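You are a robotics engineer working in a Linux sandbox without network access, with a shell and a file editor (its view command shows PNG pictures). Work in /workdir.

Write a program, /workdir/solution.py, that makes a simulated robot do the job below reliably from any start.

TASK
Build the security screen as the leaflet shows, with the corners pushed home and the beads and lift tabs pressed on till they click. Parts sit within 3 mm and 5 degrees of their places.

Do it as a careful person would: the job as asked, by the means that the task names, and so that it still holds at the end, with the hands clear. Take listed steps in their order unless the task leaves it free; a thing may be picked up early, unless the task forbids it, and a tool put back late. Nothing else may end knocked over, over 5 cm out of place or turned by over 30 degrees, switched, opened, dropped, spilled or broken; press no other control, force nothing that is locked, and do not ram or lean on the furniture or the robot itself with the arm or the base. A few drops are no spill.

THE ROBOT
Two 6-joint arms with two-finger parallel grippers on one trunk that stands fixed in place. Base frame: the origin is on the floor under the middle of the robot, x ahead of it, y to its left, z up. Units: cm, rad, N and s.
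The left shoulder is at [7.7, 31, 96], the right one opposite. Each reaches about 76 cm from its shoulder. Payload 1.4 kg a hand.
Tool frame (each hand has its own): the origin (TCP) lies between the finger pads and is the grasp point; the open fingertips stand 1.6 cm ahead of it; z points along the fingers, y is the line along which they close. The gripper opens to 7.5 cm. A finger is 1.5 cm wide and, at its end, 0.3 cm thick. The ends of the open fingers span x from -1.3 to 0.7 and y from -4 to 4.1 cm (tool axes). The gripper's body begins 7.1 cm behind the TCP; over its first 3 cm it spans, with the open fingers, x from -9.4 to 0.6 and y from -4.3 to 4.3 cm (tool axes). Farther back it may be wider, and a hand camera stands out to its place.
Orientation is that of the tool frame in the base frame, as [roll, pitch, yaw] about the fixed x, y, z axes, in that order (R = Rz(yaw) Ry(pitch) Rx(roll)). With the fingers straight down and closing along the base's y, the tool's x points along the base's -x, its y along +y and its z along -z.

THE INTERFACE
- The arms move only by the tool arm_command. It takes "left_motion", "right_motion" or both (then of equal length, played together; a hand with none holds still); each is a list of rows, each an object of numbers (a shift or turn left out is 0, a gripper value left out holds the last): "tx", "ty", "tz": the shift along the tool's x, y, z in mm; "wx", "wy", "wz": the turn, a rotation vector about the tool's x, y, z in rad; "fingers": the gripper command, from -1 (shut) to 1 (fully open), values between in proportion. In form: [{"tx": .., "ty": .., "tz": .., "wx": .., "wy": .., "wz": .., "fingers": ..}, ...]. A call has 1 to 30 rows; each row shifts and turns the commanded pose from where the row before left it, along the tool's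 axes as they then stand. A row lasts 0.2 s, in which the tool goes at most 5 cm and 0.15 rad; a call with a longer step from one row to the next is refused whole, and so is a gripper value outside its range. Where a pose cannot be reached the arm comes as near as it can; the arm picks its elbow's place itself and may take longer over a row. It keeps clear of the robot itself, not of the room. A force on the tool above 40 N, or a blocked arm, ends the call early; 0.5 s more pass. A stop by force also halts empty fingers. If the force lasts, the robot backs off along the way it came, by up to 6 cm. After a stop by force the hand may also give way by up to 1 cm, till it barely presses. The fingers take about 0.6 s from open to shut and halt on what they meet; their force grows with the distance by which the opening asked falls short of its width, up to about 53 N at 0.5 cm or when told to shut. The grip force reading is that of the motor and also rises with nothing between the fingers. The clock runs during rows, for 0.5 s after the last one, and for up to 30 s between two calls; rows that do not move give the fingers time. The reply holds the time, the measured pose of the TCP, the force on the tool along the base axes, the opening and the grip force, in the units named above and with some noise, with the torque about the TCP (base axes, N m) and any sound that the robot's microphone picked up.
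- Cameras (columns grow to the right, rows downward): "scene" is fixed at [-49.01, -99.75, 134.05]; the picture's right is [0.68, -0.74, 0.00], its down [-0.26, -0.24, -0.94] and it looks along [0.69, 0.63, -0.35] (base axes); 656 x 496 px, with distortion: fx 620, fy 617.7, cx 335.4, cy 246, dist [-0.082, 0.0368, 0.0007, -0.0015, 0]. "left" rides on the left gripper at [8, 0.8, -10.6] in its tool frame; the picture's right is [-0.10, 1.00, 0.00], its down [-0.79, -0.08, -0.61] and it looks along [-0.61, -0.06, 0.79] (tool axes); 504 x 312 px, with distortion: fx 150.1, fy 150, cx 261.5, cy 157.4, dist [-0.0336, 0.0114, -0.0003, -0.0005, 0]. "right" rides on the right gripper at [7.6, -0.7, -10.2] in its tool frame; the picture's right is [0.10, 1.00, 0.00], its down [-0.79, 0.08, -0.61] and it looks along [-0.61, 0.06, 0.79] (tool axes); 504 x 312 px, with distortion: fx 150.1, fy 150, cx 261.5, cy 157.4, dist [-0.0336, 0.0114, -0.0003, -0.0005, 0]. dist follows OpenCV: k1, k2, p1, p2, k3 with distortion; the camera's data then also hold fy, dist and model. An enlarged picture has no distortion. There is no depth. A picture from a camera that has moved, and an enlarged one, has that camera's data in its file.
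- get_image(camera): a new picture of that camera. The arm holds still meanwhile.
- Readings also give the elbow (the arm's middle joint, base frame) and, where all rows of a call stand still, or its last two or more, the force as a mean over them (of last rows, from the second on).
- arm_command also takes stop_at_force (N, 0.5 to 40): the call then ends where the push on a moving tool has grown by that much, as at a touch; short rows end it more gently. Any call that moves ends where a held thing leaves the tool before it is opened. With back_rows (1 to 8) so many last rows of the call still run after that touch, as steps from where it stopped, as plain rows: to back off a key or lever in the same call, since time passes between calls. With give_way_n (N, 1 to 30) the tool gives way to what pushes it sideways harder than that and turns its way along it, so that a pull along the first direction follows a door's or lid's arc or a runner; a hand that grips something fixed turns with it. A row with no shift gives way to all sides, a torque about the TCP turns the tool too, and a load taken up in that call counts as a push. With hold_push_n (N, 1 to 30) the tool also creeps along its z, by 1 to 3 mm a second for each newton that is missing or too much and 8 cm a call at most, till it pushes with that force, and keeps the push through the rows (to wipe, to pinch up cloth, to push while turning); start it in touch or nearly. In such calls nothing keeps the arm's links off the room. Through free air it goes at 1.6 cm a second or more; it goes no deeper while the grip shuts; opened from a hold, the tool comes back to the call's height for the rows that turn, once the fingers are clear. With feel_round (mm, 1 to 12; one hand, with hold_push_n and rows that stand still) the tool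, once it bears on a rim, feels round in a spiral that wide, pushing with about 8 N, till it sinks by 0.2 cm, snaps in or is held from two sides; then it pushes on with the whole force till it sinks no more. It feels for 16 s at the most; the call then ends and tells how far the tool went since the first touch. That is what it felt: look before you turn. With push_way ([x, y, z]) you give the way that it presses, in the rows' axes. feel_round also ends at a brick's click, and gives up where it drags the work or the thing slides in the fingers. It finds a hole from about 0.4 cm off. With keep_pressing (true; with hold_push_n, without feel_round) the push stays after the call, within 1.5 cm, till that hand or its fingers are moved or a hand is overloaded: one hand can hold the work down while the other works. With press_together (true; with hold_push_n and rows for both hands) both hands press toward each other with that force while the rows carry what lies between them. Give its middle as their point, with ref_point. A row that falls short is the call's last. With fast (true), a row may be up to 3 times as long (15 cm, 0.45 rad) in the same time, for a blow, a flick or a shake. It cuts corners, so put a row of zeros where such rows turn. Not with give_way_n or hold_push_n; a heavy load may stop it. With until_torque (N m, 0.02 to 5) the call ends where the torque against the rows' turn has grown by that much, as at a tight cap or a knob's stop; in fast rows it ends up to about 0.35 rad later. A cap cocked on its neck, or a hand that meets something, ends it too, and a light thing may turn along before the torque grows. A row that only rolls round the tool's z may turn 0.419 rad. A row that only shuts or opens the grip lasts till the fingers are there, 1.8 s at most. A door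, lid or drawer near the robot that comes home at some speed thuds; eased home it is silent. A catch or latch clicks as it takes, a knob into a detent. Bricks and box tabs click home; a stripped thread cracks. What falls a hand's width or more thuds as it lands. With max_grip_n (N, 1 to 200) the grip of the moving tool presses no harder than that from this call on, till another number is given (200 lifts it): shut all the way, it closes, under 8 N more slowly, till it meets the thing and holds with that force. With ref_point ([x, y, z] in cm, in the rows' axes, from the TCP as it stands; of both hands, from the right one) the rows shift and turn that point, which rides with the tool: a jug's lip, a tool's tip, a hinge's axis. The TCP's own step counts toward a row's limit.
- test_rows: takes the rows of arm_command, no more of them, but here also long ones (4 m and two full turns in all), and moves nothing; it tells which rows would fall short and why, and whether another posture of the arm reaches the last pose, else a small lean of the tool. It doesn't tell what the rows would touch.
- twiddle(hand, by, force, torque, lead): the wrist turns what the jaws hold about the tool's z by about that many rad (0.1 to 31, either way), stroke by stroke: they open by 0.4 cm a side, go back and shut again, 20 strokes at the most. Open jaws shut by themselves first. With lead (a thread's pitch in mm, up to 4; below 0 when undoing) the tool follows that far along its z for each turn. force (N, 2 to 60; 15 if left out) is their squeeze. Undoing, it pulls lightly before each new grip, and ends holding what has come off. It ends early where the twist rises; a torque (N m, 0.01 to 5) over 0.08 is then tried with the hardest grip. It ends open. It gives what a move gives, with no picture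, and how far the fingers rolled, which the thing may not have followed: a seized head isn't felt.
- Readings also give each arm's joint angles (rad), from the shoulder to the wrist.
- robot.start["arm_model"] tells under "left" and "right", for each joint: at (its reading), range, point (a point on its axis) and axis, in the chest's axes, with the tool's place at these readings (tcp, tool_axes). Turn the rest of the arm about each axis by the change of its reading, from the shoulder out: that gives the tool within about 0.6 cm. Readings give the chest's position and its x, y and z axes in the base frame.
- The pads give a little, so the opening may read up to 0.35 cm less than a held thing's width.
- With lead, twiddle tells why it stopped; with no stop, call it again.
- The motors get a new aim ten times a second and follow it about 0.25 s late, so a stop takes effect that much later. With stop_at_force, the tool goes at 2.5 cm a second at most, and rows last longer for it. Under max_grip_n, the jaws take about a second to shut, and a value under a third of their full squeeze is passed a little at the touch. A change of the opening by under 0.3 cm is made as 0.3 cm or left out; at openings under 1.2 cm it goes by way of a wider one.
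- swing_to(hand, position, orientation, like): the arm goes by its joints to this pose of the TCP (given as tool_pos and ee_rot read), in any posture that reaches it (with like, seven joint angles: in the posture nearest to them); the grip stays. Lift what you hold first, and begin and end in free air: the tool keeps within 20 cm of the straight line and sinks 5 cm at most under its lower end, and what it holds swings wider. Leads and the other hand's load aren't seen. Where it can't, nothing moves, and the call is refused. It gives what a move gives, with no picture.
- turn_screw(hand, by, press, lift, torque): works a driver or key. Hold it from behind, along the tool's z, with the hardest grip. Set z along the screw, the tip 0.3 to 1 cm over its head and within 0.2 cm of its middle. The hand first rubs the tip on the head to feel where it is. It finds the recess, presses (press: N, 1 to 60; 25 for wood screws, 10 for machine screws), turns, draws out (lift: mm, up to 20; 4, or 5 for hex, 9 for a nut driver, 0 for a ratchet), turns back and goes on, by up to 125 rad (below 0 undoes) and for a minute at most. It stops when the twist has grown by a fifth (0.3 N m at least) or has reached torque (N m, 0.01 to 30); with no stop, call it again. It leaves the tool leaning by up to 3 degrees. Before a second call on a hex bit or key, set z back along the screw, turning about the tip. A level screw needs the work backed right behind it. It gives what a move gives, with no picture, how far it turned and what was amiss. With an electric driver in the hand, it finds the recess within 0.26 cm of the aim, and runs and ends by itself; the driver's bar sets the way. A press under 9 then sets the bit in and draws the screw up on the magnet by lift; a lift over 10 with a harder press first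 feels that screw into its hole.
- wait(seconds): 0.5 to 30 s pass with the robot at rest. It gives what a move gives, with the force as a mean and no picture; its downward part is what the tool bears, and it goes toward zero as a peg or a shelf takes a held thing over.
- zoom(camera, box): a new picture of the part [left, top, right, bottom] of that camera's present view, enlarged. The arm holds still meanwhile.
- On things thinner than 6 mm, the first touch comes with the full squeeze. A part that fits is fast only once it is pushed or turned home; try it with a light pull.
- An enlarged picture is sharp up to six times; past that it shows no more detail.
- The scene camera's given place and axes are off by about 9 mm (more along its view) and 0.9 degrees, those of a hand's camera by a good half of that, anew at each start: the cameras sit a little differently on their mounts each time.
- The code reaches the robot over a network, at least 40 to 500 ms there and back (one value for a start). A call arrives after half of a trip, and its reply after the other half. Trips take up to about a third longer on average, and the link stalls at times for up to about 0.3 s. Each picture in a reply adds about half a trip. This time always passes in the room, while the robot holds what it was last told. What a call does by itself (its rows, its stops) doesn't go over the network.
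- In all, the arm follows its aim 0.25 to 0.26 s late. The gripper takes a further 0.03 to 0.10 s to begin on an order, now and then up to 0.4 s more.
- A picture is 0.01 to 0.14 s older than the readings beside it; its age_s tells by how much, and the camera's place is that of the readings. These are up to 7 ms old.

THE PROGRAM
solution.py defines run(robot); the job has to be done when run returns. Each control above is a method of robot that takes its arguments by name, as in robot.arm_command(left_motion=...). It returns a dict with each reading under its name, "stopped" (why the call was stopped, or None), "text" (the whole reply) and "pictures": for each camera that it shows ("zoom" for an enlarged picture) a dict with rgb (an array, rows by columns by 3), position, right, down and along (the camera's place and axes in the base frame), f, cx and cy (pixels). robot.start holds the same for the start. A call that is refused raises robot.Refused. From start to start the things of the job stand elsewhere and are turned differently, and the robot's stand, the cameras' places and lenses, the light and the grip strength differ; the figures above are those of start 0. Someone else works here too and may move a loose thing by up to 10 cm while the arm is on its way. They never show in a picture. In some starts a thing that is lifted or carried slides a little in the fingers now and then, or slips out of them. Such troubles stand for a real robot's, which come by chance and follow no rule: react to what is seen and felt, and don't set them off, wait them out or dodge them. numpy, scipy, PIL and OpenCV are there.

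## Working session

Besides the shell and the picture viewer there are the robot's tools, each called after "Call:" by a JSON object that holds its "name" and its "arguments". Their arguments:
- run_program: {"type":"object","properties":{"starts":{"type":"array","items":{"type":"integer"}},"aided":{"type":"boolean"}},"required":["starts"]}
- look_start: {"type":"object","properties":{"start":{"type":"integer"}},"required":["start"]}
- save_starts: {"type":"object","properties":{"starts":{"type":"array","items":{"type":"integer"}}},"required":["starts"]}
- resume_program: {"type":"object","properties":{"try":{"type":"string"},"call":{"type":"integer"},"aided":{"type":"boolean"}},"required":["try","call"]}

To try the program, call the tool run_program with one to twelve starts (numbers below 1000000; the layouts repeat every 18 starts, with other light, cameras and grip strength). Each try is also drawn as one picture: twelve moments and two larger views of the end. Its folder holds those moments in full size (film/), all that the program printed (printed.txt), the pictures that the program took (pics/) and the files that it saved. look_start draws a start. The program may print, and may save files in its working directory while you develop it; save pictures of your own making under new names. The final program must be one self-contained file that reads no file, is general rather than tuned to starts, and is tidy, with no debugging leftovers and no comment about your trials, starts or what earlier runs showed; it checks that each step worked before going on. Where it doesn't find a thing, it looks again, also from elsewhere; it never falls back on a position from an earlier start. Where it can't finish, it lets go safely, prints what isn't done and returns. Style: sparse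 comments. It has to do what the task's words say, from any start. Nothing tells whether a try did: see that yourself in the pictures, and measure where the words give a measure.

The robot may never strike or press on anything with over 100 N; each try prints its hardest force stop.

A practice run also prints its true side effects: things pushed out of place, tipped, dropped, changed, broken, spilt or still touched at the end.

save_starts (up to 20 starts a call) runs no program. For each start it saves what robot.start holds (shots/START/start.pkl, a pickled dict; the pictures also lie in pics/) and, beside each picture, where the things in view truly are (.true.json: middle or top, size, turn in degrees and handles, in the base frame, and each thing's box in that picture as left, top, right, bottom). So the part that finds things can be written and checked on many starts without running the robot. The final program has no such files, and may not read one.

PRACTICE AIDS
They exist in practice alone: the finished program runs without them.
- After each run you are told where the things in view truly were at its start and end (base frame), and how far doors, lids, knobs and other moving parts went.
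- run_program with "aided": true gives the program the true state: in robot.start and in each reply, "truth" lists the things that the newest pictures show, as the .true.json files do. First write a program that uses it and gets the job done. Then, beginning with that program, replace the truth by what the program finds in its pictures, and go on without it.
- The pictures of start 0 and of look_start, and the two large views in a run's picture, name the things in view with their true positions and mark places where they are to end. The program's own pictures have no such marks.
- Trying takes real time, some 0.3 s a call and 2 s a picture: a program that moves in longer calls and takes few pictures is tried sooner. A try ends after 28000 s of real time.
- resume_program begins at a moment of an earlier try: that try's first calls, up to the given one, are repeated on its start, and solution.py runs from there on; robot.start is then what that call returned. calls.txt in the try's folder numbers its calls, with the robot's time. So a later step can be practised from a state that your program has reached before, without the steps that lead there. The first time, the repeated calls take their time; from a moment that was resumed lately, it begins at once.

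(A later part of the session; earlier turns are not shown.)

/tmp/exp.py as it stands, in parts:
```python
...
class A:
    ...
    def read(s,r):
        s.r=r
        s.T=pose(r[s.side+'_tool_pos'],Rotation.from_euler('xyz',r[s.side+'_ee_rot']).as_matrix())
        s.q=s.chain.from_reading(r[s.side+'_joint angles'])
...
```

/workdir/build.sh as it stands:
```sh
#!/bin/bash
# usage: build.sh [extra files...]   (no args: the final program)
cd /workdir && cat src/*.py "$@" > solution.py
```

```bash
cd /workdir && cat src/i_handle.py src/k_build.py
```

```text
# ---------------------------------------------------------------- taking things up and laying them down

def around(point, radius=4.0):
    return np.asarray(point) + radius * np.array([(1, 0, 0), (-1, 0, 0), (0, 1, 0), (0, -1, 0)])


def raised(T, height=HOVER):
    T = np.array(T)
    T[..., 2, 3] += height
    return T


class Handler(Planner):
    def __init__(self, world):
        super().__init__(world)
        self.reserved = np.zeros((1, 2))

    @property
    def bench(self):
        """Axes at the fence's middle: x away from the robot, y along the fence."""
        fence = self.world.named("fence")[0].T
        return fence @ flat(0, 0, PI / 2 * np.sign(fence[0, 1]))

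    def footprint(self, body, T=None):
        return self.load_dots(body, body.T if T is None else T)[:, :2]

    def in_the_way(self, dots, margin, ignore=()):
        """The groups that lie within that margin of those places on the table."""
        tree = cKDTree(dots[:, :2])
        return [b for b in self.world.bodies if b.parent is None and b not in ignore
                and tree.query(self.footprint(b))[0].min() < margin]

    def fitting(self, body, grips):
        """The grips in which only the pads touch the body's group."""
        group, keep = body.group, []
        for grip in grips:
            dots = np.vstack([HAND_BALLS, finger_dots(grip.width + 0.3)])
            if gap_to(carry((body.T @ grip.rel)[None], dots), group, 0.5)[0] > 0.1:
                keep.append(grip)
        return keep

    def usable(self, hand, grips, T, ignore):
        """The grips that the hand can have, and rise from, with their body at T."""
        keep = []
        for opening in {grip.opening for grip in grips}:
            alike = [grip for grip in grips if grip.opening == opening]
            poses = T @ np.array([grip.rel for grip in alike])
            gaps = [self.clearance(hand, raised(poses, z), opening, ignore, partner=False) for z in (0, HOVER)]
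            keep += [grip for grip, low, high in zip(alike, *gaps) if low > CLEAR and high > 0.6]
        return keep

    def effort(self, hand, grips, poses):
        """For each pose of the body and each grip, its cost, which grows towards the joints' limits."""
        room = hand.joints(np.reshape(poses, (-1, 1, 4, 4)) @ np.array([grip.rel for grip in grips]))[1]
        return np.where(room > 0.04, 0.12 / np.maximum(room, 0.04), np.inf) + [grip.cost / 2 for grip in grips]

    def best_way(self, body, hand, grips, goals, ignore=()):
        """The cost, grip and goal with which the hand best brings the body to one of the goals."""
        group = body.group
        grips = self.usable(hand, grips, body.T, group + list(ignore))
        ways = [(np.inf, None, None)]
        for goal in goals:
            for grip in self.usable(hand, grips, goal, group + list(ignore)):
                ways.append((self.effort(hand, [grip], [body.T, goal]).sum(), grip, goal))
        return min(ways, key=lambda way: way[0])

    def free_places(self, body, upright=None, keep_off=None, count=1500):
        """Poses in which the body would lie clear of all else, and what each costs."""
        base = body.T if upright is None else upright
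        dots = self.footprint(body, base)
        centre = dots.mean(0)
        spots = apply(self.bench, self.random.uniform((-9, -50, 0), (28, 58, 0), (count, 3)))
        turns = self.random.uniform(-PI, PI, count) * self.random.choice([0.2, 1], count)
        moves = np.array([flat(x, y, turn) @ pose((*-centre, 0)) for (x, y, _), turn in zip(spots, turns)])
        dots = dots[np.unique(np.floor(dots / 1.2), axis=0, return_index=True)[1]]
        placed = carry(moves, np.c_[dots, np.full(len(dots), TOP)])
        local = apply(inv(self.bench), placed)
        fine = (local[..., 0].min(1) > -10) & (abs(local[..., 1]).max(1) < 59) & (placed[..., 0].min(1) > 23)
        cost = 0.02 * norm(spots[:, :2] - centre)
        for other in self.world.bodies:
            if other.parent is None and other is not body:
                gap = cKDTree(self.footprint(other)).query(placed[..., :2], distance_upper_bound=12)[0].min(1)
                fine &= gap > (7 if other.name in ("mesh", "leaflet") else 2.6)
                cost += 3 / (gap + 0.1) ** 2
        if keep_off is not None:
            fine &= cKDTree(keep_off[:, :2]).query(placed[..., :2])[0].min(1) > 3.8
        cost += 6 * (cKDTree(self.reserved[:, :2]).query(placed[..., :2])[0].min(1) < 3.8)
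        return (moves @ base)[fine], cost[fine]

    def relay(self, body, wanted, keep_off=None):
        """Lays the body somewhere free, if possible where one of the wanted (hand, grips) can take it."""
        poses, cost = self.free_places(body, keep_off=keep_off)
        group, grips = body.group, self.fitting(body, all_grips(body))
        onward = np.min([self.effort(hand, some, poses).min(1) for hand, some in wanted], axis=0)
        central = 12 + 0.3 * norm(apply(inv(self.bench), poses[:, :3, 3])[:, :2])
        choices = []
        for hand in self.world.hands:
            now = self.usable(hand, grips, body.T, group)
            if now:
                total = cost + np.minimum(onward, central)
                total += (self.effort(hand, now, poses) + self.effort(hand, now, body.T)).min(1)
                choices += [(total[i], i, hand, now) for i in np.argsort(total)[:25] if total[i] < np.inf]
        fallback = None
        for _, i, hand, now in sorted(choices, key=lambda choice: choice[0]):
            grip = self.best_way(body, hand, now, [poses[i]])[1]
            if grip and (onward[i] > central[i] or any(self.usable(h, some, poses[i], group) for h, some in wanted)):
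                fallback = hand, grip, poses[i]
                break
            fallback = fallback or grip and (hand, grip, poses[i])
        if not fallback:
            return self.uncover(body, grips)
        hand, grip, goal = fallback
        self.pick(hand, body, grip)
        self.put(hand, goal)

    def uncover(self, body, grips):
        raise Failed("the %s can't be gripped where it lies" % body.name)

    def take(self, body, goals, grips=None, hands=None, ignore=()):
        """Gets the body into a hand that can bring it to one of the goals, by way of the table if need be."""
        group = body.group
        grips = self.fitting(body, grips or all_grips(body))
        hands = hands or self.world.hands
        for _ in range(4):
            (_, grip, goal), hand = min(((self.best_way(body, h, grips, goals, ignore), h) for h in hands),
                                        key=lambda way: way[0][0])
            if grip:
                self.pick(hand, body, grip)
                return hand, goal
            wanted = [(h, self.usable(h, grips, goal, group + list(ignore))) for h in hands for goal in goals]
            wanted = [(h, some) for h, some in wanted if some]
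            if not wanted:
                break
            self.relay(body, wanted, self.footprint(body, goals[0]))
        raise Failed("no grip brings the %s to its place" % body.name)

    def clear(self, dots, ignore=()):
        """Moves loose parts off those places."""
        for _ in range(10):
            loose = [b for b in self.in_the_way(dots, 2.6, ignore) if b.name not in FIXTURES + ("mesh",)]
            if not loose:
                return
            body = min(loose, key=lambda b: b.middle[0])
            self.relay(body, [(self.world.left, self.fitting(body, all_grips(body)))], dots)
        raise Failed("the work place can't be cleared")

    def inspect(self, hand, bodies, *subjects, wide=True):
        """Looks, and makes sure that those bodies' groups are where they are taken to be."""
        self.world.look(hand, *subjects, wide=wide)
        for body in bodies:
            score, amount = self.world.agreement(hand, self.world.pictures, body.group)
            if score < 0.4 and amount > 2:
                raise Failed("the %s is not where it was" % body.name)

    def pick(self, hand, body, grip, lift=HOVER):
        self.travel(hand, raised(body.T @ grip.rel), grip.opening)
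        self.world.doubt(body.group, 0.25, 0.025)
        self.inspect(hand, [body], around(apply(body.T @ grip.rel, (0, 0, 1)), 5))
        T = body.T @ grip.rel
        if norm(between(hand.T, T)[:2]) > 0.35:
            hand.line(raised(T, 2.2))
        hand.line(raised(T, 0.15), 1.0)
        if hand.settle(T, 0.1, 4) > 0.35:
            raise Failed("the fingers met something at the %s" % body.name)
        self.close_on(hand, body, grip.width)
        self.world.look(hand, around(apply(hand.T, (0, 0, 1)), 6), wide=False)
        if lift:
            hand.line(raised(hand.T, lift), 1.0)

    def close_on(self, hand, body, width):
        hand.set_width(0)
        if not -0.4 < hand.width - width < 0.2:
            hand.set_width(width + 1.4)
            raise Failed("the fingers missed the %s" % body.name)
        self.world.hold(hand, body)
        hand.grip_width = hand.width

    def bring(self, hand, goal, height=HOVER, others=()):
        """Carries the held body to above that pose, and sees how it sits in the fingers there."""
        body = hand.held
        self.travel(hand, raised(goal @ inv(body.rel), height))
        if abs(hand.width - hand.grip_width) > 0.3:
            raise Failed("the %s slipped from the fingers" % body.name)
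        self.world.doubt(body.group, 0.08, 0.01, lying=False)
        self.inspect(hand, [body, *others], np.vstack([around(apply(hand.T, (0, 0, 1)) - z * UP, 6) for z in (0, height)]))

    def lower(self, hand, goal, within=0.12):
        T = goal @ inv(hand.held.rel)
        hand.line(raised(T, 0.1), 0.8)
        if hand.settle(T, within, 4) > 0.35:
            raise Failed("the %s met something on its way down" % hand.held.name)

    def release(self, hand, level=TOP, spare=1.0):
        body = hand.held
        hand.set_width(hand.width + spare)
        self.world.let_go(hand, level)
        hand.line(raised(hand.T), 1.2)
        self.inspect(hand, [body], around(hand.T[:3, 3] - (HOVER + 1) * UP, 6))

    def put(self, hand, goal, slide=(0, 0, 0)):
        """Lays the held body down and slides it the last of the way."""
        start = shifted(goal, -np.array(slide))
        self.bring(hand, start)
        self.lower(hand, start)
        if any(slide):
            hand.line(goal @ inv(hand.held.rel), 0.3)
            hand.settle(goal @ inv(hand.held.rel), 0.08, 2)
        self.release(hand)


# ---------------------------------------------------------------- the screen

# Places of the parts in the screen's own axes: x along the studded rail, y towards the top rail.
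WIDE, TALL = LONG / 2 + SHOULDER, SHORT / 2 + SHOULDER
SEATS = {
    "bottom rail": ("studded rail", flat(0, -TALL, 0)),
    "top rail": ("top rail", flat(0, TALL, PI)),
    "left rail": ("short rail", flat(-WIDE, 0, -PI / 2)),
    "right rail": ("short rail", flat(WIDE, 0, PI / 2)),
    "bottom left corner": ("corner", flat(-WIDE, -TALL, 0)),
    "bottom right corner": ("corner", flat(WIDE, -TALL, PI / 2)),
    "top right corner": ("corner", flat(WIDE, TALL, PI)),
    "top left corner": ("corner", flat(-WIDE, TALL, -PI / 2)),
    "mesh": ("mesh", flat(0, 0, 0, LEDGE)),
    "left bead": ("short bead", flat(1.6 - WIDE, 0, -PI / 2, 0.45)),
    "right bead": ("short bead", flat(WIDE - 1.6, 0, PI / 2, 0.45)),
    "bottom bead": ("brown bead", flat(0, 1.6 - TALL, 0, 0.45)),
    "top bead": ("black bead", flat(0, TALL - 1.6, PI, 0.45)),
    "left tab": ("tab", flat(-STUD, -TALL, 0, HEIGHT)),
    "right tab": ("tab", flat(STUD, -TALL, 0, HEIGHT)),
}
FRAME = list(SEATS)[:8]
JOINTS = [(corner, rail) for corner in FRAME[4:] for rail in FRAME[:4] if rail.split()[0] in corner]
OPPOSITE = {seat: FRAME[index ^ 1] for index, seat in enumerate(FRAME[:4])}
RUN_UP = TANG + 0.8
TRIM = np.array([0.8, 0.8, 0.3, 0.04, 0.04, 0.04])


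def joint_axes(corner, rail):
    """In the screen's axes: the origin at the tang's root, x along the tang."""
    start = SEATS[corner][1][:2, 3]
    way = unit(SEATS[rail][1][:2, 3] - start)
    return flat(*(start + SHOULDER * way), np.arctan2(way[1], way[0]), HEIGHT / 2)


def joints_across(rail):
    """The joints between a rail's two corners and the rails that run across it."""
    return [(corner, other) for corner, other in JOINTS if other != rail and (corner, rail) in JOINTS]


def grid(xs, ys, z=0.0):
    return np.array([(x, y, z) for x in np.arange(*xs) for y in np.arange(*ys)])


class Builder(Handler):
    def __init__(self, world):
        super().__init__(world)
        self.parts = {}
        x, y = self.bench[:2, 3]
        self.site = flat(max(x + 1.5, 40), y + 29, -PI / 2, TOP)
        self.reserved = apply(self.site, grid((-17, 18), (-11, 14)))

    def screen(self, seat="bottom rail"):
        """The screen's axes, as the part in that seat has them."""
        return self.parts[seat].T @ inv(SEATS[seat][1])

    def play(self, corner, rail):
        """The gap at a joint, how far the tube's mouth lies to the side of the tang's axis, and the angle."""
        axes = joint_axes(corner, rail)
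        mouth = inv(self.screen(corner) @ axes) @ self.screen(rail) @ axes
        return np.array([*mouth[:2, 3], yaw_of(mouth)])

    def unsettle(self, shift, turn):
        """Allows for the frame's parts having slid, as far as their joints let them."""
        plays = {joint: self.play(*joint) for joint in JOINTS if set(joint) <= set(self.parts)}
        self.world.loosen([b for b in self.parts.values() if b.parent is None], shift, turn)
        for joint, (gap, _, angle) in plays.items():
            if gap < TANG - 0.5:
                self.world.tie([self.parts[seat] for seat in joint], lambda: self.play(*joint),
                               (max(gap, 0), 0, 0.7 * angle), (1.5 * shift, 0.04, 0.025))

    def outline(self, seats):
        return np.vstack([around(self.parts[seat].middle, 3.5) for seat in seats])

    def view_frame(self, shift=0.2):
        """Measures all that is built, from above."""
        hand, corners = self.world.left, [seat for seat in FRAME[4:] if seat in self.parts]
        self.vantage(hand, self.outline(corners))
        self.unsettle(shift, shift / 12)
        self.inspect(hand, list(self.parts.values()), *[self.outline([seat]) for seat in corners])

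    def spare(self, seat, near):
        loose = [b for b in self.world.named(SEATS[seat][0]) if b not in self.parts.values()]
        return min(loose, key=lambda b: cKDTree(near[:, :2]).query(b.middle[:2])[0]
                   + 3 * cKDTree(self.reserved[:, :2]).query(b.middle[:2])[0])

    def lay_rail(self, seat):
        rail = self.world.named(SEATS[seat][0])[0]
        screen = self.site if seat == "bottom rail" else self.screen() @ pose(RUN_UP * Y_AXIS)
        goal = screen @ SEATS[seat][1]
        area = self.footprint(rail, goal)
        if seat == "top rail":
            area = np.vstack([area, apply(self.screen(), grid((-10, 11), (-7, 12)))[:, :2]])
        self.clear(area, [rail, *self.parts.values()])
        hand, goal = self.take(rail, [goal], hands=[self.world.left])
        self.put(hand, goal)
        self.parts[seat] = rail

    def fit_corner(self, seat, onto):
        way = joint_axes(seat, onto)[:3, 0]
        free_tang = X_AXIS if SEATS[seat][1][:3, 1] @ way > 0.5 else Y_AXIS
        self.line_up(seat, onto, way, lambda corner: corner_grips(corner, free_tang))
        self.slide_on(seat, onto, way, [(seat, onto)])

    def fit_side(self, seat):
        mouth = -SEATS[seat][1][1, 0]
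        self.line_up(seat, "bottom rail", -Y_AXIS,
                     lambda rail: [g for place in (0, 2, 4) for g in rail_grips(rail, mouth * place, 0.1 * (place - 2) ** 2)])
        self.slide_on(seat, "bottom rail", -Y_AXIS, [(c, r) for c, r in JOINTS if r == seat and "bottom" in c])

    def fit_top(self):
        """Swings the side rails until their mouths are as far apart as the tangs, and slides the top on."""
        hand, joints = self.world.left, [("top left corner", "left rail"), ("top right corner", "right rail")]
        for _ in range(4):
            self.view_frame()
            plays = np.array([self.play(*joint) for joint in joints])
            offsets = plays[:, 1] + (0.06, -0.06)
            if abs(offsets[0] - offsets[1]) < 0.13 or plays[:, 0].max() < TANG - 0.3:
                break
            worse = np.argmax(abs(offsets))
            seat = joints[worse][1]
            rail, mouth = self.parts[seat], SEATS[seat][1][1, 0]
            pivot = rail.T @ pose(-mouth * (SHORT / 2 - 1) * X_AXIS)
            turn = np.clip((offsets[worse] - np.clip(offsets[1 - worse], -0.15, 0.15)) / (SHORT - 1), -0.035, 0.035)
            self.seize(rail, rail_grips(rail, 4.5 * mouth))
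            goal = pivot @ flat(0, 0, turn) @ pose(mouth * (SHORT / 2 - 1) * X_AXIS) @ inv(rail.rel)
            hand.settle(goal, 0.05, 4)
            self.release(hand)
        self.push_in("top rail")

    def seize(self, part, grips):
        """Grips a part of the frame where it lies."""
        grip = self.best_way(part, self.world.left, grips, [part.T], list(self.parts.values()))[1]
        if not grip:
            raise Failed("the %s can't be gripped where it lies" % part.name)
        self.pick(self.world.left, part, grip, 0)

    def push_in(self, seat):
        """Pushes a rail, with its two corners, towards the opposite one."""
        rail, joints = self.parts[seat], joints_across(seat)
        bead = self.parts.get(seat.replace("rail", "bead"))
        rail.riders = [self.parts[corner] for corner, _ in joints] + [bead] * bool(bead)
        try:
            self.seize(rail, grips_at(rail, (0, 0.58, 0), Y_AXIS, TUBE + 1.15, 0.65) if bead
                       else grips_at(rail, (0, 0, 0), Y_AXIS, TUBE, 0.65 if "mesh" in self.parts else 0.45))
            self.vantage(self.world.right, self.outline(FRAME[4:]))
            self.slide_on(seat, OPPOSITE[seat], SEATS[seat][1][:3, 1], joints)
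        finally:
            rail.riders = []

    def square_up(self):
        for _ in range(6):
            self.view_frame()
            faults = {seat: max(self.play(*joint)[0] for joint in joints_across(seat)) for seat in FRAME[:4]}
            skew = (inv(self.screen()) @ self.parts["top rail"].T)[0, 3]
            faults["top rail"] = max(faults["top rail"], 0.7 * abs(skew))
            worst = max(faults, key=faults.get)
            if faults[worst] < 0.09:
                return
            self.push_in(worst)
        raise Failed("the frame does not close")

    def line_up(self, seat, onto, way, grips_on):
        """Sets a part down a run-up short of its seat, and grips it anew so that it lies flat."""
        hand = self.world.left

        def at(gap):
            return self.screen(onto) @ shifted(SEATS[seat][1], -gap * way)

        area = np.vstack([apply(at(gap), SHAPES[SEATS[seat][0]].dots) for gap in (0, RUN_UP)])
        part = self.spare(seat, area)
        self.clear(area, [part, *self.parts.values()])
        grips = grips_on(part)
        for grip in grips:
            grip.cost -= 0.5 * (SEATS[seat][1] @ grip.rel)[:3, 0] @ way
        self.take(part, [at(RUN_UP)], self.usable(hand, grips, at(0), [part]), [hand])
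        self.world.doubt([self.parts[onto]], 0.2, 0.02)
        self.bring(hand, at(RUN_UP), others=[self.parts[onto]])
        self.lower(hand, at(RUN_UP))
        width = hand.width
        hand.set_width(width + 0.5)
        self.world.let_go(hand)
        self.close_on(hand, part, width + 0.1)
        self.parts[seat] = part

    def slide_on(self, seat, onto, way, joints):
        """Slides the held part home along the table, watching how the loose parts ahead of it give way."""
        world, hand, part = self.world, self.world.left, self.parts[seat]
        trim, start = between(hand.reading_for(hand.T), hand.command), hand.T
        last_gaps, last, waits, wiggle = np.inf, hand.T, 0, 0
        across = np.array([joint_axes(*joint)[:3, 3] @ np.cross(UP, way) for joint in joints])
        for step in range(30):
            self.unsettle(0.06, 0.006)
            world.loosen(part.group, 0.03, 0.004)
            if len(joints) > 1:
                world.look(world.right, self.outline(FRAME[4:]), self.outline(FRAME[5:7]), wide=step == 0)
            spots = np.vstack([around((self.screen(onto) @ joint_axes(*joint))[:3, 3], 6) for joint in joints])
            self.inspect(hand, [part], spots, wide=step == 0)
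            plays = np.array([self.play(*joint) for joint in joints])
            gaps, (gap, offset) = plays[:, 0], plays[:, :2].mean(0)
            ahead = self.screen(onto)[:3, :3] @ way
            side, moved = np.cross(UP, ahead), between(last, hand.T)[:3] @ ahead
            miss = between(hand.T, self.screen(onto) @ SEATS[seat][1] @ inv(part.rel))
            closed = gaps.max() < (0.08 if np.max(last_gaps) < 0.15 else 0.035)
            if closed and (len(joints) == 1 or abs(miss[:3] @ side) < 0.07):
                break
            if step == 0:
                allowed = gap + 1.5
            if between(start, hand.T)[:3] @ ahead + gap > allowed:
                raise Failed("the %s does not slide home" % seat)
            miss[:3] -= miss[:3] @ ahead * ahead
            miss[:3] += np.clip(gap - 0.7, 0, 1) * (offset - miss[:3] @ side) * side
            if len(joints) > 1:
                miss[5] = 0.5 * (miss[5] - np.diff(gaps)[0] / np.diff(across)[0])
            stride = 0 if closed else 0.3 if gap > TANG - 0.5 else np.clip(gap + 0.08, 0.15, 0.6)
            if gaps.min() > TANG + 0.45:
                stride = gaps.min() - TANG - 0.25
            elif gaps.min() > TANG and abs(offset) > 0.07 and waits < 3:
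                stride, waits = 0, waits + 1
            stuck = moved > 0.08 and gap < TANG + 0.2 and ((last_gaps - gaps < 0.4 * moved) & (gaps > 0.1)).any()
            wiggle = (-np.sign(wiggle) or 1) * stuck
            last_gaps, last = gaps, hand.T
            aim = nudged(hand.T, miss + np.r_[stride * ahead + 0.08 * wiggle * side, 0.012 * wiggle * UP * (len(joints) == 1)])
            hand.send(hand.ramp(nudged(hand.reading_for(aim), trim), 0.25))
            trim = np.clip(trim + 0.6 * between(hand.T, aim), -TRIM, TRIM)
        self.release(hand)
```

```bash
cd /workdir && cat src/l_mesh.py src/m_trim.py harness.py exp/trace.py exp/steps.py exp/e7.py
```

```text
# ---------------------------------------------------------------- the mesh

MESH_LONG, MESH_THICK = 11.85, 0.2
FLIPS = [pose((0, 0, 0.1), rot(PI * axis)) @ pose((0, 0, -0.1)) for axis in np.vstack([np.zeros(3), np.eye(3)])]
BITE, CRADLE = 2.2, 5.0


def sloping(screen, slope, short=0.0, height=0.0):
    """The mesh with its left edge over its seat and its right edge raised."""
    return screen @ pose((short - MESH_LONG, 0, LEDGE + height), rot((0, -slope, 0))) @ pose((MESH_LONG, 0, 0))


def at_edge(y, side, slant, pitch=0.0, width=MESH_THICK):
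    """The tool's pose, in the mesh's axes, when the mesh's right edge lies across the lower pad."""
    inward = np.array([-np.cos(slant), np.sin(slant), 0])
    R = rot((0, -pitch, 0)) @ np.c_[np.cross(side * UP, inward), side * UP, inward]
    return pose((MESH_LONG, y, 0), R) @ pose((0, side * width / 2, BITE - TIP))


def backed(T, distance):
    return T @ pose((0, 0, -distance))


class MeshLayer(Builder):
    def lowering(self, mesh, y, side, slant, slope):
        """Poses in which the open hand lets the mesh's edge down to just above the rail, and its slope then."""
        hand, screen = self.world.right, self.screen("left rail")
        first = np.array([slope - 0.1, slant, 0.1])
        for pitch, turned in itertools.product(np.arange(22, 45, 4) * DEG, np.minimum(slant, np.array([25, 12, 0]) * DEG)):
            low = np.arcsin((1.75 + BITE * np.sin(pitch)) / (2 * MESH_LONG))
            path = [sloping(screen, a, 0.4) @ at_edge(y, side, b, c, CRADLE)
                    for a, b, c in np.linspace(first, (low, turned, pitch - low), 14)]
            if self.clearance(hand, path + [shifted(path[-1], 4 * screen[:3, 0])], CRADLE, [mesh], partner=False).min() > 0.25:
                return path, low
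        return None

    def mesh_plan(self, mesh):
        """The hold and the slope with which the right hand gets the mesh from the stand into the frame."""
        hand, plans = self.world.right, []
        for hold in itertools.product((-6.8, -4, -1), (-1, 1), np.arange(0, 66, 8) * DEG):
            rel, T = at_edge(*hold), mesh.T @ at_edge(*hold)
            if ((mesh.shape.gap(apply(rel, HAND_BALLS[:, :3])) - HAND_BALLS[:, 3]).min() < 0.8
                    or self.clearance(hand, [backed(T, 5), T, raised(T, 5)], 3.0, [mesh], partner=False).min() < 1):
                continue
            for slope in np.arange(15, 52, 3) * DEG:
                poses = [sloping(self.screen(), slope, 0.5, height) @ rel for height in (0, 4)]
                if self.clearance(hand, poses, CRADLE, [mesh], partner=False).min() > 1:
                    room = hand.joints([T, backed(T, 5), *poses])[1].min()
                    plans.append((hold[2] - 0.1 * hold[0] + 5 * slope + 0.2 / room, hold, slope))
        for _, hold, slope in sorted(plans)[:60]:
            if self.lowering(mesh, *hold, slope):
                return hold, slope
        raise Failed("no grip brings the mesh into the frame")

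    def take_mesh(self, mesh):
        world, hand = self.world, self.world.right
        outward = unit((mesh.middle - hand.chain.base) * [1, 1, 0])
        world.place(mesh, min((mesh.T @ flip for flip in FLIPS), key=lambda T: T[2, 1] + T[:3, 0] @ outward))
        hold, slope = self.mesh_plan(mesh)
        self.travel(hand, backed(mesh.T @ at_edge(*hold), 5), 3.0)
        world.doubt([mesh], 0.25, 0.02, lying=False)
        self.inspect(hand, [mesh], around((mesh.T @ at_edge(*hold))[:3, 3], 5))
        T = mesh.T @ at_edge(*hold)
        hand.line(backed(T, 4))
        hand.line(T, 1.0)
        if hand.settle(T, 0.08, 4) > 0.35:
            raise Failed("the fingers met something at the mesh")
        self.close_on(hand, mesh, MESH_THICK)
        hand.send(hand.ramp(raised(hand.command, 5), 0.6))
        return hold, slope

    def lay_mesh(self):
        world, hand, helper = self.world, self.world.right, self.world.left
        mesh = world.named("mesh")[0]
        hold, slope = self.take_mesh(mesh)

        def tool(short, height):
            return sloping(self.screen("left rail"), slope, short, height) @ inv(mesh.rel)

        self.travel(hand, tool(0.6, 4))
        self.vantage(helper, np.vstack([self.outline(FRAME[4:]), mesh.points]))
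        world.doubt([mesh], 0.3, 0.03, lying=False)
        for short, height, within in ((0.6, 1.8, 0.1), (0.6, 1.5, 0.05), (0.5, 0.6, 0.07), (0.4, 0.05, 0.1)):
            self.watch_mesh(mesh)
            edge = apply(mesh.rel, (-MESH_LONG, 0, 0))
            hand.send(hand.ramp(nudged(hand.command, between(hand.T, tool(short, height))), 0.5))
            if hand.settle(tool(short, height), within, 4, edge) > 0.4:
                raise Failed("the mesh met something on its way down")
        path, low = self.lowering(mesh, *hold, slope)
        slip = between(sloping(self.screen("left rail"), slope, 0.4) @ at_edge(*hold), hand.T)[:3] * [1, 1, 0]
        trim = between(hand.reading_for(hand.T), hand.command)
        for width in (1.5, 3, CRADLE):
            hand.send([hand.command], width)
        hand.held = None
        world.place(mesh, sloping(self.screen("left rail"), low, 0.4))
        hand.follow([nudged(hand.reading_for(shifted(T, slip)), trim) for T in path], 0.8)
        world.doubt([mesh], 0.4, 0.03)
        for _ in range(4):
            world.doubt([mesh], 0.1, 0.01)
            self.watch_mesh(mesh)
            miss = self.mesh_miss(mesh)
            if abs(miss[0, 0]) < 0.06 and abs(miss[1, 1]) < 0.06:
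                break
            hand.settle(shifted(hand.T, self.screen()[:3, :2] @ miss.diagonal()), 0.04, 3)
        spot = self.touch(helper, apply(mesh.T, (1.3 - MESH_LONG, 0, MESH_THICK)), [mesh])
        helper.press(spot, -2.5 * UP)
        hand.send(hand.ramp(shifted(hand.command, 4 * self.screen()[:3, 0]), 0.3))
        self.parts["mesh"] = mesh
        world.place(mesh, self.screen("left rail") @ SEATS["mesh"][1])
        helper.line(raised(spot))
        hand.line(raised(hand.T, 4))
        self.park(hand)
        world.doubt([mesh], 0.15, 0.015, lying=False)

    def mesh_miss(self, mesh):
        """How far the middles of the mesh's left and right edge are from their seats, in the screen's axes."""
        return np.array([(x, 0) - apply(inv(self.screen(rail)) @ mesh.T, (x, 0, 0))[:2]
                         for x, rail in ((-MESH_LONG, "left rail"), (MESH_LONG, "right rail"))])

    def watch_mesh(self, mesh):
        self.world.doubt([mesh], 0.05, 0.006, lying=False)
        self.unsettle(0.04, 0.004)
        self.inspect(self.world.left, [mesh], self.outline(FRAME[4:5]), self.outline(FRAME[7:]))

    def touch(self, hand, point, ignore, width=0.3):
        """Brings the fingertips down to just above a point; gives the pose in which they rest on it."""
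        headings = yaw_of(self.screen()) + np.arange(4) * PI / 2
        poses = np.array([tips_at(point, facing(heading, tilt), point[2] - TOP) for heading in headings for tilt in TILTS[2:8]])
        free = np.minimum(*[self.clearance(hand, raised(poses, z), width, ignore, partner=bool(self.world.other(hand).held))
                            for z in (0, 2.5)])
        cost = 0.12 / hand.joints(poses)[1].clip(0.01) + 8 * (1 + poses[:, 2, 2]) - 0.2 * poses[:, :3, 0] @ hand.T[:3, 0]
        if free.max() < 0.05:
            raise Failed("the fingertips don't reach the place to press")
        T = poses[np.argmin(np.where(free >= 0.05, cost, np.inf))]
        self.travel(hand, raised(T, 2.5), width)
        self.world.look(hand, around(point, 5), wide=False)
        hand.line(raised(T, 0.3), 0.8)
        hand.settle(raised(T, 0.15), 0.08, 3)
        return T


# ---------------------------------------------------------------- beads and tabs

class Fitter(MeshLayer):
    def seat_of(self, seat):
        """The pose of a bead's or tab's seat, as the rail that takes it has it."""
        return self.screen("bottom rail" if "tab" in seat else seat.replace("bead", "rail")) @ SEATS[seat][1]

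    def set_down(self, hand, seat, turn, heights, inset=0.0):
        """Lowers the held part to those heights over its seat, looking before each."""
        part = hand.held
        for height in heights:
            T = raised(self.seat_of(seat) @ flat(0, inset, turn), height) @ inv(part.rel)
            hand.send(hand.ramp(nudged(hand.command, between(hand.T, T)), 0.5))
            if hand.settle(T, 0.05, 4) > 0.3:
                raise Failed("the %s met something on its way down" % seat)
            self.world.doubt([part], 0.03, 0.003, lying=False)
            self.unsettle(0.03, 0.002)
            self.inspect(hand, [part], around(part.middle, 4), wide="bead" in seat)

    def lay_bead(self, seat):
        hand, goal = self.world.left, self.seat_of(seat)
        bead = self.spare(seat, goal[None, :3, 3])
        grips = [g for place in (0, -2, 2) for g in grips_at(bead, (place, 0, 0), Y_AXIS, 1.1, 0.62, 0.1 * place ** 2)]
        _, goal = self.take(bead, [raised(goal, 0.6) @ flat(0, 0, turn) for turn in (0, PI)], grips, [hand])
        self.bring(hand, goal, 2.8)
        self.set_down(hand, seat, yaw_of(inv(self.seat_of(seat)) @ goal).round(1) and PI, (1.25, 1.15, 0.5), 0.05)
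        self.release(hand, TOP + LEDGE + MESH_THICK, 0.6)
        self.parts[seat] = bead

    def press_on(self, seat, places):
        """Presses on top of a part, at one place after the other, until it clicks."""
        hand, part = self.world.left, self.parts[seat]
        clicks = hand.clicks
        for place in places:
            T = self.touch(hand, apply(part.T, (place, 0, part.shape.points[:, 2].max())), list(self.parts.values()))
            trim = between(hand.reading_for(hand.T), hand.command) * [1, 1, 0, 1, 1, 1]
            for force in (2, 6, 10, 14, 18, 22, 26):
                hand.press(nudged(T, trim), -force * UP)
                trim += 0.5 * between(hand.T, T) * [1, 1, 0, 1, 1, 1]
                if hand.clicks > clicks:
                    break
            hand.press(hand.T, -0.5 * UP)
            hand.line(raised(T, 3))
            if hand.clicks > clicks:
                return
        raise Failed("the %s did not click" % seat)

    def stand_up(self, tab):
        """Turns a tab that lies on its side far enough for it to fall on its foot."""
        axis = unit(np.cross(tab.T[:3, 2], UP))
        base = nudged(tab.T, np.r_[0, 0, 0, 62 * DEG * axis])
        base[2, 3] += TOP + 0.03 - apply(base, tab.shape.points)[:, 2].min()
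        grips = [g for z in (0.6, 0.8) for height in (0.2, 0.4) for g in grips_at(tab, (0, 0, z), X_AXIS, 2.8, height, height)]
        poses, cost = self.free_places(tab, base)
        onward = self.effort(self.world.left, tab_grips(), [resting(tab, T) for T in poses]).min(1).clip(max=8)
        choices = []
        for hand in self.world.hands:
            now = self.usable(hand, self.fitting(tab, grips), tab.T, [tab])
            if now:
                total = cost + onward + (self.effort(hand, now, poses) + self.effort(hand, now, tab.T)).min(1)
                choices += [(total[i], i, hand, now) for i in np.argsort(total)[:40] if total[i] < np.inf]
        for _, i, hand, now in sorted(choices, key=lambda choice: choice[0]):
            grip = self.best_way(tab, hand, now, [poses[i]])[1]
            if grip:
                self.pick(hand, tab, grip)
                return self.put(hand, poses[i])
        turning = [g for g in grips if -0.45 < (base @ g.rel)[2, 0] * -1 < 0.68]
        self.relay(tab, [(hand, turning) for hand in self.world.hands])

    def lay_tab(self, seat):
        hand, goal = self.world.left, self.seat_of(seat)
        tab = self.spare(seat, goal[None, :3, 3])
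        for _ in range(3):
            if tab.T[2, 2] < 0.9:
                self.stand_up(tab)
        _, goal = self.take(tab, [goal @ flat(0, 0, turn) for turn in (0, PI)], tab_grips(), [hand])
        self.bring(hand, goal, 2.8)
        self.set_down(hand, seat, yaw_of(inv(self.seat_of(seat)) @ goal).round(1) and PI, (0.9, 0.7, 0.25))
        self.release(hand, TOP + HEIGHT, 0.6)
        self.parts[seat] = tab


def tab_grips():
    tab = Body("tab", pose(TOP * UP))
    return grips_at(tab, (0, 0, 0), X_AXIS, 2.8, 0.5) + grips_at(tab, (0, 0, 0), Y_AXIS, 1.6, 0.5)

# ---- practice harness (not part of the final program)
import pickle, os, glob, time, sys, traceback
np.set_printoptions(precision=2, suppress=True, linewidth=170)
LOG = open('log.txt', 'a') if not globals().get('OFFLINE') else sys.stdout
def log(*a):
    print('[%d %.0f]' % (Rec.n, Rec.t), *a, file=LOG, flush=True)
class Rec:
    n = 0; t = 0
    def __init__(s, robot):
        s.robot, s.start, s.Refused = robot, robot.start, robot.Refused
        s.file = open('rec.pkl', 'wb'); s.put('start', {}, robot.start)
    def put(s, name, k, r):
        r = dict(r); r['pictures'] = {c: dict(p, rgb=cv2.imencode('.png', p['rgb'], [cv2.IMWRITE_PNG_COMPRESSION, 1])[1]) for c, p in r.get('pictures', {}).items()}
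        pickle.dump((name, k, r), s.file); s.file.flush()
    def __getattr__(s, name):
        if name.startswith('__'): raise AttributeError(name)
        def call(**k):
            Rec.n += 1
            r = getattr(s.robot, name)(**k); s.put(name, k, r); s.last = r
            Rec.t = r.get('time_s', Rec.t)
            extra = [l for l in r['text'].split('\n') if l.strip() and not l.startswith(('left_', 'right_', 'time_s', 'chest', 'pictures', 'stops so')) and 'joints allow' not in l]
            if (r['stopped'] or extra) and name != 'zoom': log('  reply:', r['stopped'], extra)
            return r
        return call
class _P(pickle.Pickler):
    def persistent_id(s, o):
        if isinstance(o, Rec): return ('robot', None)
        if isinstance(o, type) and o.__name__ in globals() and globals()[o.__name__] is o and o.__module__ == Rec.__module__: return ('class', o.__name__)
        if isinstance(o, Shape):
            for k, v in SHAPES.items():
                if v is o: return ('shape', k)
class _U(pickle.Unpickler):
    def persistent_load(s, i):
        return s.robot if i[0] == 'robot' else globals()[i[1]] if i[0] == 'class' else SHAPES[i[1]]
def checkpoint(name, obj, robot):
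    os.makedirs('ck', exist_ok=True)
    with open('ck/%04d_%s.pkl' % (Rec.n, name), 'wb') as f: _P(f).dump((Rec.n, robot.start, obj))
def load_checkpoint(path, robot):
    u = _U(open(glob.glob(path)[0], 'rb')); u.robot = robot
    Rec.n, robot.start, obj = u.load()
    return obj
def overlay(pic, cam, bodies, screens=(), scale=2, col=(0, 0, 255)):
    im = cv2.resize(np.clip(pic.rgb[..., ::-1], 0, 255).astype(np.uint8), None, fx=scale, fy=scale, interpolation=cv2.INTER_CUBIC)
    bodies = [b for b in bodies if len(b.shape.edges)]
    if not bodies: return im
    own, local, owner, _ = segments(pic, cam, bodies, 6)
    px = pic.pixels(local); k = (local[..., 2] > 2).all(1) & pic.shows(px, -5).all(1); px, local = px[k], local[k]
    d, _ = trace(cam, pic.rays(px).reshape(-1, 3), bodies + list(screens), -0.01)
    k = (d.reshape(-1, 2) > local[..., 2]).all(1)
    for a, b in ((px[k] + 0.5) * scale - 0.5) * 16:
        cv2.line(im, tuple(map(int, a)), tuple(map(int, b)), col, 1, cv2.LINE_AA, 4)
    return im
def snap(world, hand, tag=''):
    os.makedirs('ov', exist_ok=True)
    for i, p in enumerate(world.pictures):
        cv2.imwrite('ov/%04d_%s_%d.jpg' % (Rec.n, tag, i), overlay(p, hand.camera, world.bodies, world.screens(hand)))
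def truth_bodies(things):
    B = []; nl = 0
    for t in things:
        x, y, _ = t['centre']; T = flat(x, y, t['yaw'] * DEG, 74); n = t['name']
        if 'rail' in n: B.append(Body({'stu': 'studded rail', 'pla': 'top rail', 'sho': 'short rail'}[n[:3]], T @ flat(0, -0.6, 0)))
        elif 'corner' in n: B.append(Body('corner', T @ flat(-1.7, -1.7, 0)))
        elif 'short' in n: B.append(Body('short bead', T))
        elif 'long' in n: B.append(Body(['brown bead', 'black bead'][nl], T)); nl += 1
        elif 'tab' in n: B.append(Body('tab', T @ pose((0, 1, 0.8), rot((PI / 2, 0, 0)))))
        elif 'stand' in n: B.append(Body('stand', T @ flat(0, 0, PI / 2)))
        elif 'mesh' in n: B.append(Body('mesh', flat(x, y, t['yaw'] * DEG, 82.95) @ pose((0, 0.1, 0), rot((PI / 2, 0, 0)))))
    return B
def all_truth(reply):
    th = {}
    def walk(o):
        if isinstance(o, dict) and 'centre' in o: th[(o['name'], tuple(o['centre']))] = o
        elif isinstance(o, dict): [walk(v) for v in o.values()]
        elif isinstance(o, list): [walk(v) for v in o]
    walk(reply.get('truth', []))
    return list(th.values())
def tell_truth(robot, *bodies):
    th = all_truth(robot.last)
    for b in bodies:
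        if th:
            t = min(th, key=lambda t: norm(np.array(t['centre']) - b.middle))
            log('   truth', t['name'], t['centre'], t['yaw'], t['tilt'], '| mine', b.middle, round(yaw_of(b.T) / DEG, 1), round(np.arccos(min(1, b.T[2, 2])) / DEG, 1))

import functools
def _fmt(a):
    if isinstance(a, Body): return '<%s %s>' % (a.name, a.middle[:2].round(1))
    if isinstance(a, Hand): return a.side
    if isinstance(a, Grip): return 'grip(w%.1f c%.1f at %s tilt %.0f)' % (a.width, a.cost, a.rel[:3, 3].round(1), np.arcsin(-a.rel[2, 0]) / DEG)
    if isinstance(a, np.ndarray): return 'T(%s yaw %.0f)' % (a[:3, 3].round(1), yaw_of(a) / DEG) if a.shape == (4, 4) else str(a) if a.size < 7 else '..'
    if isinstance(a, (list, tuple)): return '[%s]' % ','.join(map(_fmt, a)) if len(a) < 4 else '[..%d]' % len(a)
    if isinstance(a, float): return '%.2f' % a
    return str(a)
def traced(cls, *names):
    for n in names:
        def wrap_(f, n=n):
            @functools.wraps(f)
            def g(self, *a, **k):
                log(n, *map(_fmt, a)); return f(self, *a, **k)
            return g
        if hasattr(cls, n): setattr(cls, n, wrap_(getattr(cls, n)))
def after(cls, n):
    def deco(h):
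        f = getattr(cls, n)
        def g(self, *a, **k):
            r = f(self, *a, **k); h(self, r, *a, **k); return r
        setattr(cls, n, g)
    return deco
D6 = np.array([1, 1, 1, 57.3, 57.3, 57.3])
traced(Fitter, 'vantage', 'touch', 'push_in', 'pick', 'put', 'relay', 'slide_on', 'uncover', 'rake', 'recover', 'stand_up')
_fit = World.fit
def fit(self, hand, pictures, *a, **k):
    before = {b: b.T for b in self.bodies}; T = hand.T
    r = _fit(self, hand, pictures, *a, **k)
    if not a and not k:
        log('   fit', hand.side, between(T, hand.T) * D6, *['%s %s' % (b.name, between(t, b.T) * D6) for b, t in before.items() if norm(between(t, b.T) * [1, 1, 1, 6, 6, 6]) > 0.1])
        if not globals().get('OFFLINE'): snap(self, hand, hand.side[0])
    return r
World.fit = fit
@after(World, 'agreement')
def _(self, r, hand, pictures, bodies, *a, **k):
    if sys._getframe(2).f_code.co_name == 'inspect': log('   agree', bodies[0].name, '%.2f %.0f' % r[:2])
@after(Hand, 'settle')
def _(self, r, T, *a, **k): log('   settle', between(T, self.T) * D6, 'push', self.push)
@after(Hand, 'press')
def _(self, r, T, force, *a, **k):
    L = sys._getframe(2).f_locals
    log('   press %.1f' % norm(force), 'off', between(L.get('home', T), self.T) * D6, 'push', self.push, 'w %.2f' % self.width)
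@after(Hand, 'send')
def _(self, r, *a, **k):
    F = sys._getframe(2)
    if F.f_code.co_name == 'slide_on':
        L = F.f_locals
        log('   slide plays', (L['plays'] * [1, 1, 57.3]).ravel(), 'moved %.2f wig %d stride %.2f' % (L['moved'], L['wiggle'], L['stride']), 'err', between(L['aim'], self.T) * D6, 'push', self.push)
def report(b):
    for j in JOINTS:
        if j[0] in b.parts and j[1] in b.parts: log('   joint', j, b.play(*j) * [1, 1, 57.3])
    tell_truth(b.world.robot, *b.parts.values())
@after(MeshLayer, 'mesh_plan')
def _(self, r, mesh): log('   mesh plan', np.array(r[0]) * [1, 1, 57.3], 'slope', r[1] / DEG, 'low', self.lowering(mesh, *r[0], r[1])[1] * 23.7)
@after(MeshLayer, 'watch_mesh')
def _(self, r, mesh): log('   mesh miss', self.mesh_miss(mesh).ravel(), 'edge z', apply(mesh.T, [(-11.85, -8.35, 0), (-11.85, 8.35, 0), (11.85, 0, 0)])[:, 2]); tell_truth(self.world.robot, mesh)

def refind(b):
    w = b.world
    for h in w.hands:
        if h.held:
            if h.width > 0.3: h.line(resting(h.held, h.held.T) @ inv(h.held.rel))
            h.set_width(h.width + 1); w.let_go(h)
        if h.T[2, 3] < 78: h.line(raised(h.T))
    truth = truth_bodies([t for t in all_truth(w.robot.get_image(camera='scene'))])
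    for body in w.bodies:
        same = [t for t in truth if t.name == body.name]
        if body.parent is None and same and min(norm(t.middle - body.middle) for t in same) > 0.6:
            new = [t for t in same if min(norm(t.middle - o.middle) for o in w.named(body.name)) > 0.6]
            if new: log('REFOUND', _fmt(body), _fmt(new[0])); w.place(body, new[0].T); w.doubt([body], 0.3, 0.03)

def steps(b):
    return [(b.lay_rail, 'bottom rail'), (b.fit_corner, 'bottom left corner', 'bottom rail'), (b.fit_corner, 'bottom right corner', 'bottom rail'), (b.fit_side, 'left rail'), (b.fit_side, 'right rail'),
            (b.lay_rail, 'top rail'), (b.fit_corner, 'top left corner', 'top rail'), (b.fit_corner, 'top right corner', 'top rail'), (b.fit_top,), (b.square_up,), (b.lay_mesh,), (b.square_up,),
            *[x for s in ('left', 'right', 'bottom', 'top') for x in ((b.lay_bead, s + ' bead'), (b.press_on, s + ' bead', (0, -6, 6)))],
            *[x for s in ('left', 'right') for x in ((b.lay_tab, s + ' tab'), (b.press_on, s + ' tab', (0,)))], (b.square_up,)]

def go(b, robot, first=0, last=99):
    for i, (f, *a) in list(enumerate(steps(b)))[first:last]:
        for attempt in range(3):
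            log('=== STEP', i, f.__name__, a, 'cpu %.0f' % time.process_time())
            try:
                f(*a); break
            except Failed as e:
                log('FAILED', e); print('FAILED', i, e); refind(b)
        else: return
        report(b); checkpoint('s%d' % (i + 1), b, robot)


def run(robot):
    robot = Rec(robot)
    w, p = load_checkpoint('/workdir/runs/008*/ck/0040*', robot)
    for h in w.hands: h.bend, h.out_of_step = np.zeros(6), False
    for b in w.bodies: b.riders = []
    go(Builder(w), robot)
```

```bash
cd /workdir && cat exp/e1.py dev.py mock.py; cat /tmp/m.py /tmp/m2.py
```

```text
def all_truth(robot):
    th = {}
    def walk(o):
        if isinstance(o, dict) and 'centre' in o: th[(o['name'], tuple(o['centre']))] = o
        elif isinstance(o, dict): [walk(v) for v in o.values()]
        elif isinstance(o, list): [walk(v) for v in o]
    walk(robot.start['truth'])
    return list(th.values())

def run(robot):
    robot = Rec(robot)
    w = World(robot); p = Planner(w)
    truth = truth_bodies(all_truth(robot)) + [Body('fence', flat(35.31, 1.98, -PI / 2, 74))]
    for b in truth:
        c = w.add(Body(b.name, b.rel)); w.doubt(c, 0.5, 0.03)
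    for h in w.hands:
        w.calibrate_camera(h); log(h.side, h.error[MOUNT])
    for h in w.hands:
        for k, (x, y, z, head, tilt) in enumerate([(30, 28, 97, 0, 0), (30, 20, 97, -0.5, 0.5), (42, 10, 96, -0.8, 0.3), (45, 18, 96, 0.5, 0.2), (45, 5, 84, -1.4, 0.0), (55, 5, 82, -0.4, 0.4)]):
            T = pose((x, y * h.out, z), facing(head * h.out, tilt))
            t = time.process_time()
            try: p.travel(h, T)
            except Failed as e: log(e); continue
            t1 = time.process_time()
            before = h.T
            w.look(h); snap(w, h, 'survey')
            log(h.side, k, 'cpu %.1f %.1f' % (t1 - t, time.process_time() - t1), 'miss', between(T, before), 'corr', between(before, h.T), w.agreement(h, w.pictures, w.bodies))
        log(h.error)
        p.park(h)
    for a, b in zip(truth, w.bodies): log(a.name, between(a.T, b.T))
    checkpoint('survey', (w, p), robot)
import glob,os
OFFLINE=True
for _f in sorted(glob.glob('/workdir/src/*.py'))+['/workdir/harness.py']: exec(compile(open(_f).read(),_f,'exec'))
import json,sys,pickle,time
from montage import montage
def truth_things(s):
    th={}
    for c in ['scene','left','right']:
        for t in json.load(open(f'/workdir/shots/{s}/pics/000_{c}.true.json'))['things']: th[(t['name'],tuple(t['centre']))]=t
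    return list(th.values())
class Fake:
    def __init__(s,n): s.start=pickle.load(open(f'/workdir/shots/{n}/start.pkl','rb'))
def records(run):
    f=open(glob.glob(f'/workdir/runs/{run}*/rec.pkl')[0],'rb'); out=[]
    while True:
        try: out.append(pickle.load(f))
        except Exception: return out
def decoded(r):
    return dict(r,pictures={c:dict(p,rgb=cv2.imdecode(p['rgb'],1)) for c,p in r['pictures'].items()})
COL={WHITE:(230,230,230),GREY:(140,140,140),BLACK:(20,20,20),BROWN:(30,70,140),BLUE:(220,90,30),WOOD:(70,150,200),MESH:(60,60,60),UNKNOWN:(200,100,200)}
def topview(bodies,k=6,hands=(),label=''):
    im=np.full((int(75*k),int(140*k),3),(85,120,80),np.uint8)
    px=lambda p:(np.c_[70-p[:,1],85-p[:,0]]*k).astype(np.int32)
    for v in range(10,90,10): cv2.line(im,*map(tuple,px(np.array([[v,-70],[v,70]])).tolist()),(100,135,95)); cv2.putText(im,str(v),(0,int((85-v)*k)),0,0.35,(255,255,255))
    for v in range(-60,70,10): cv2.line(im,*map(tuple,px(np.array([[10,v],[85,v]])).tolist()),(100,135,95)); cv2.putText(im,str(v),(int((70-v)*k),10),0,0.35,(255,255,255))
    for b in sorted(bodies,key=lambda b:b.points[:,2].max()):
        for s in b.shape.solids:
            h=cv2.convexHull(px(apply(b.T,s.points))); cv2.fillPoly(im,[h],COL[b.paint]); cv2.polylines(im,[h],True,(0,0,0))
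    for h in hands:
        for b in arm_balls(h,h.true_q[None],h.T[None])[0]: cv2.circle(im,tuple(px(b[None])[0].tolist()),int(b[3]*k),(0,200,255))
    cv2.putText(im,label,(30,30),0,0.6,(255,255,255))
    return im
"""Kinematic stand-in for planning tests: no pictures, no contacts."""
exec(open('/workdir/dev.py').read())
class Mock:
    Refused=RuntimeError
    def __init__(s,start):
        s.start=s.last=start; s.T={}; s.w={'left':7.5,'right':7.5}; s.stop=0
        s.ch={k:Chain(start['arm_model'][k],np.array(start['chest position'])) for k in s.w}
        for k in s.w: s.T[k]=pose(start[k+'_tool_pos'],Rotation.from_euler('xyz',start[k+'_ee_rot']).as_matrix())
    def arm_command(s,**a):
        r=dict(stopped=None,text=''); Rec.n+=1
        for k in s.w:
            for row in a.get(k+'_motion',[]):
                t,v=np.array([row['tx'],row['ty'],row['tz']])/10,np.array([row['wx'],row['wy'],row['wz']])
                assert norm(t)<=5 and norm(v)<=0.15,(t,v)
                s.T[k]=s.T[k]@pose(t,rot(v)); Rec.t+=0.2
                if s.ch[k].inverse(s.T[k])[1]<0: log('OUT OF REACH',s.ch[k].inverse(s.T[k]))
                if 'fingers' in row: s.w[k]=(row['fingers']+1)*3.75 or s.stop
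            q=np.zeros(7); c=s.ch[k]; q[c.used]=(c.inverse(s.T[k])[0]-c.zero)*c.sign
            r.update({k+'_tool_pos':s.T[k][:3,3],k+'_ee_rot':Rotation.from_matrix(s.T[k][:3,:3]).as_euler('xyz'),k+'_joint angles':q,k+'_width':s.w[k]})
        Rec.t+=0.8
        return r
def _look(self,hand,*a,wide=True,**k): self.pictures=[]; Mock.pics+=len(a)+wide
Mock.pics=0
World.look=_look
World.agreement=lambda *a,**k:(1,10)
_close=Handler.close_on
def _c(self,hand,body,width,*a,**k): self.world.robot.stop=width-0.08; return _close(self,hand,body,width,*a,**k)
Handler.close_on=_c
exec(open('/workdir/exp/trace.py').read())
Hand.settle=lambda s,T,*a,**k:(s.line(T),0)[1]
def make(n,fence):
    r=Mock(Fake(n).start); w=World(r)
    for b in truth_bodies(truth_things(n))+[Body('fence',flat(*fence,-PI/2,74))]: w.add(b)
    return Fitter(w)
exec(open('/workdir/mock.py').read()); exec(open('/workdir/exp/steps.py').read())
b=make(4,(35.31,1.98))
for f,*a in steps(b):
    log('==',f.__name__,a, 'cpu %.1f'%time.process_time())
    try: f(*a)
    except Failed as e: log('FAILED',e)
cv2.imwrite('/workdir/v/a.png',topview(b.world.bodies))
exec(open('/workdir/mock.py').read())
for n in range(18):
  for F in ((30,-6),(41.5,8)):
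    b=make(n,F); w=b.world; hand=w.right
    for s in FRAME:
        p=w.add(Body(SEATS[s][0],b.site@SEATS[s][1])); b.parts[s]=p
    w.bodies=[x for x in w.bodies if x in b.parts.values() or x.name in ('mesh','stand','fence')]
    if not w.named('mesh'): print('none'); continue
    mesh=w.named('mesh')[0]
    outward = unit((mesh.middle - hand.chain.base) * [1, 1, 0])
    w.place(mesh, min((mesh.T @ flip for flip in FLIPS), key=lambda T: T[2, 1] + T[:3, 0] @ outward))
    print(n,F,mesh.middle,end=' ')
    try: b.mesh_plan(mesh)
    except Failed as e: print(e)
```

```bash
cd /workdir && sed -i 's/go(Builder(w), robot)/go(Fitter(w), robot)/' exp/e7.py && ./build.sh harness.py exp/trace.py exp/steps.py exp/e7.py && python -c "import ast;ast.parse(open('solution.py').read())" && echo ok
```

```text
ok
```

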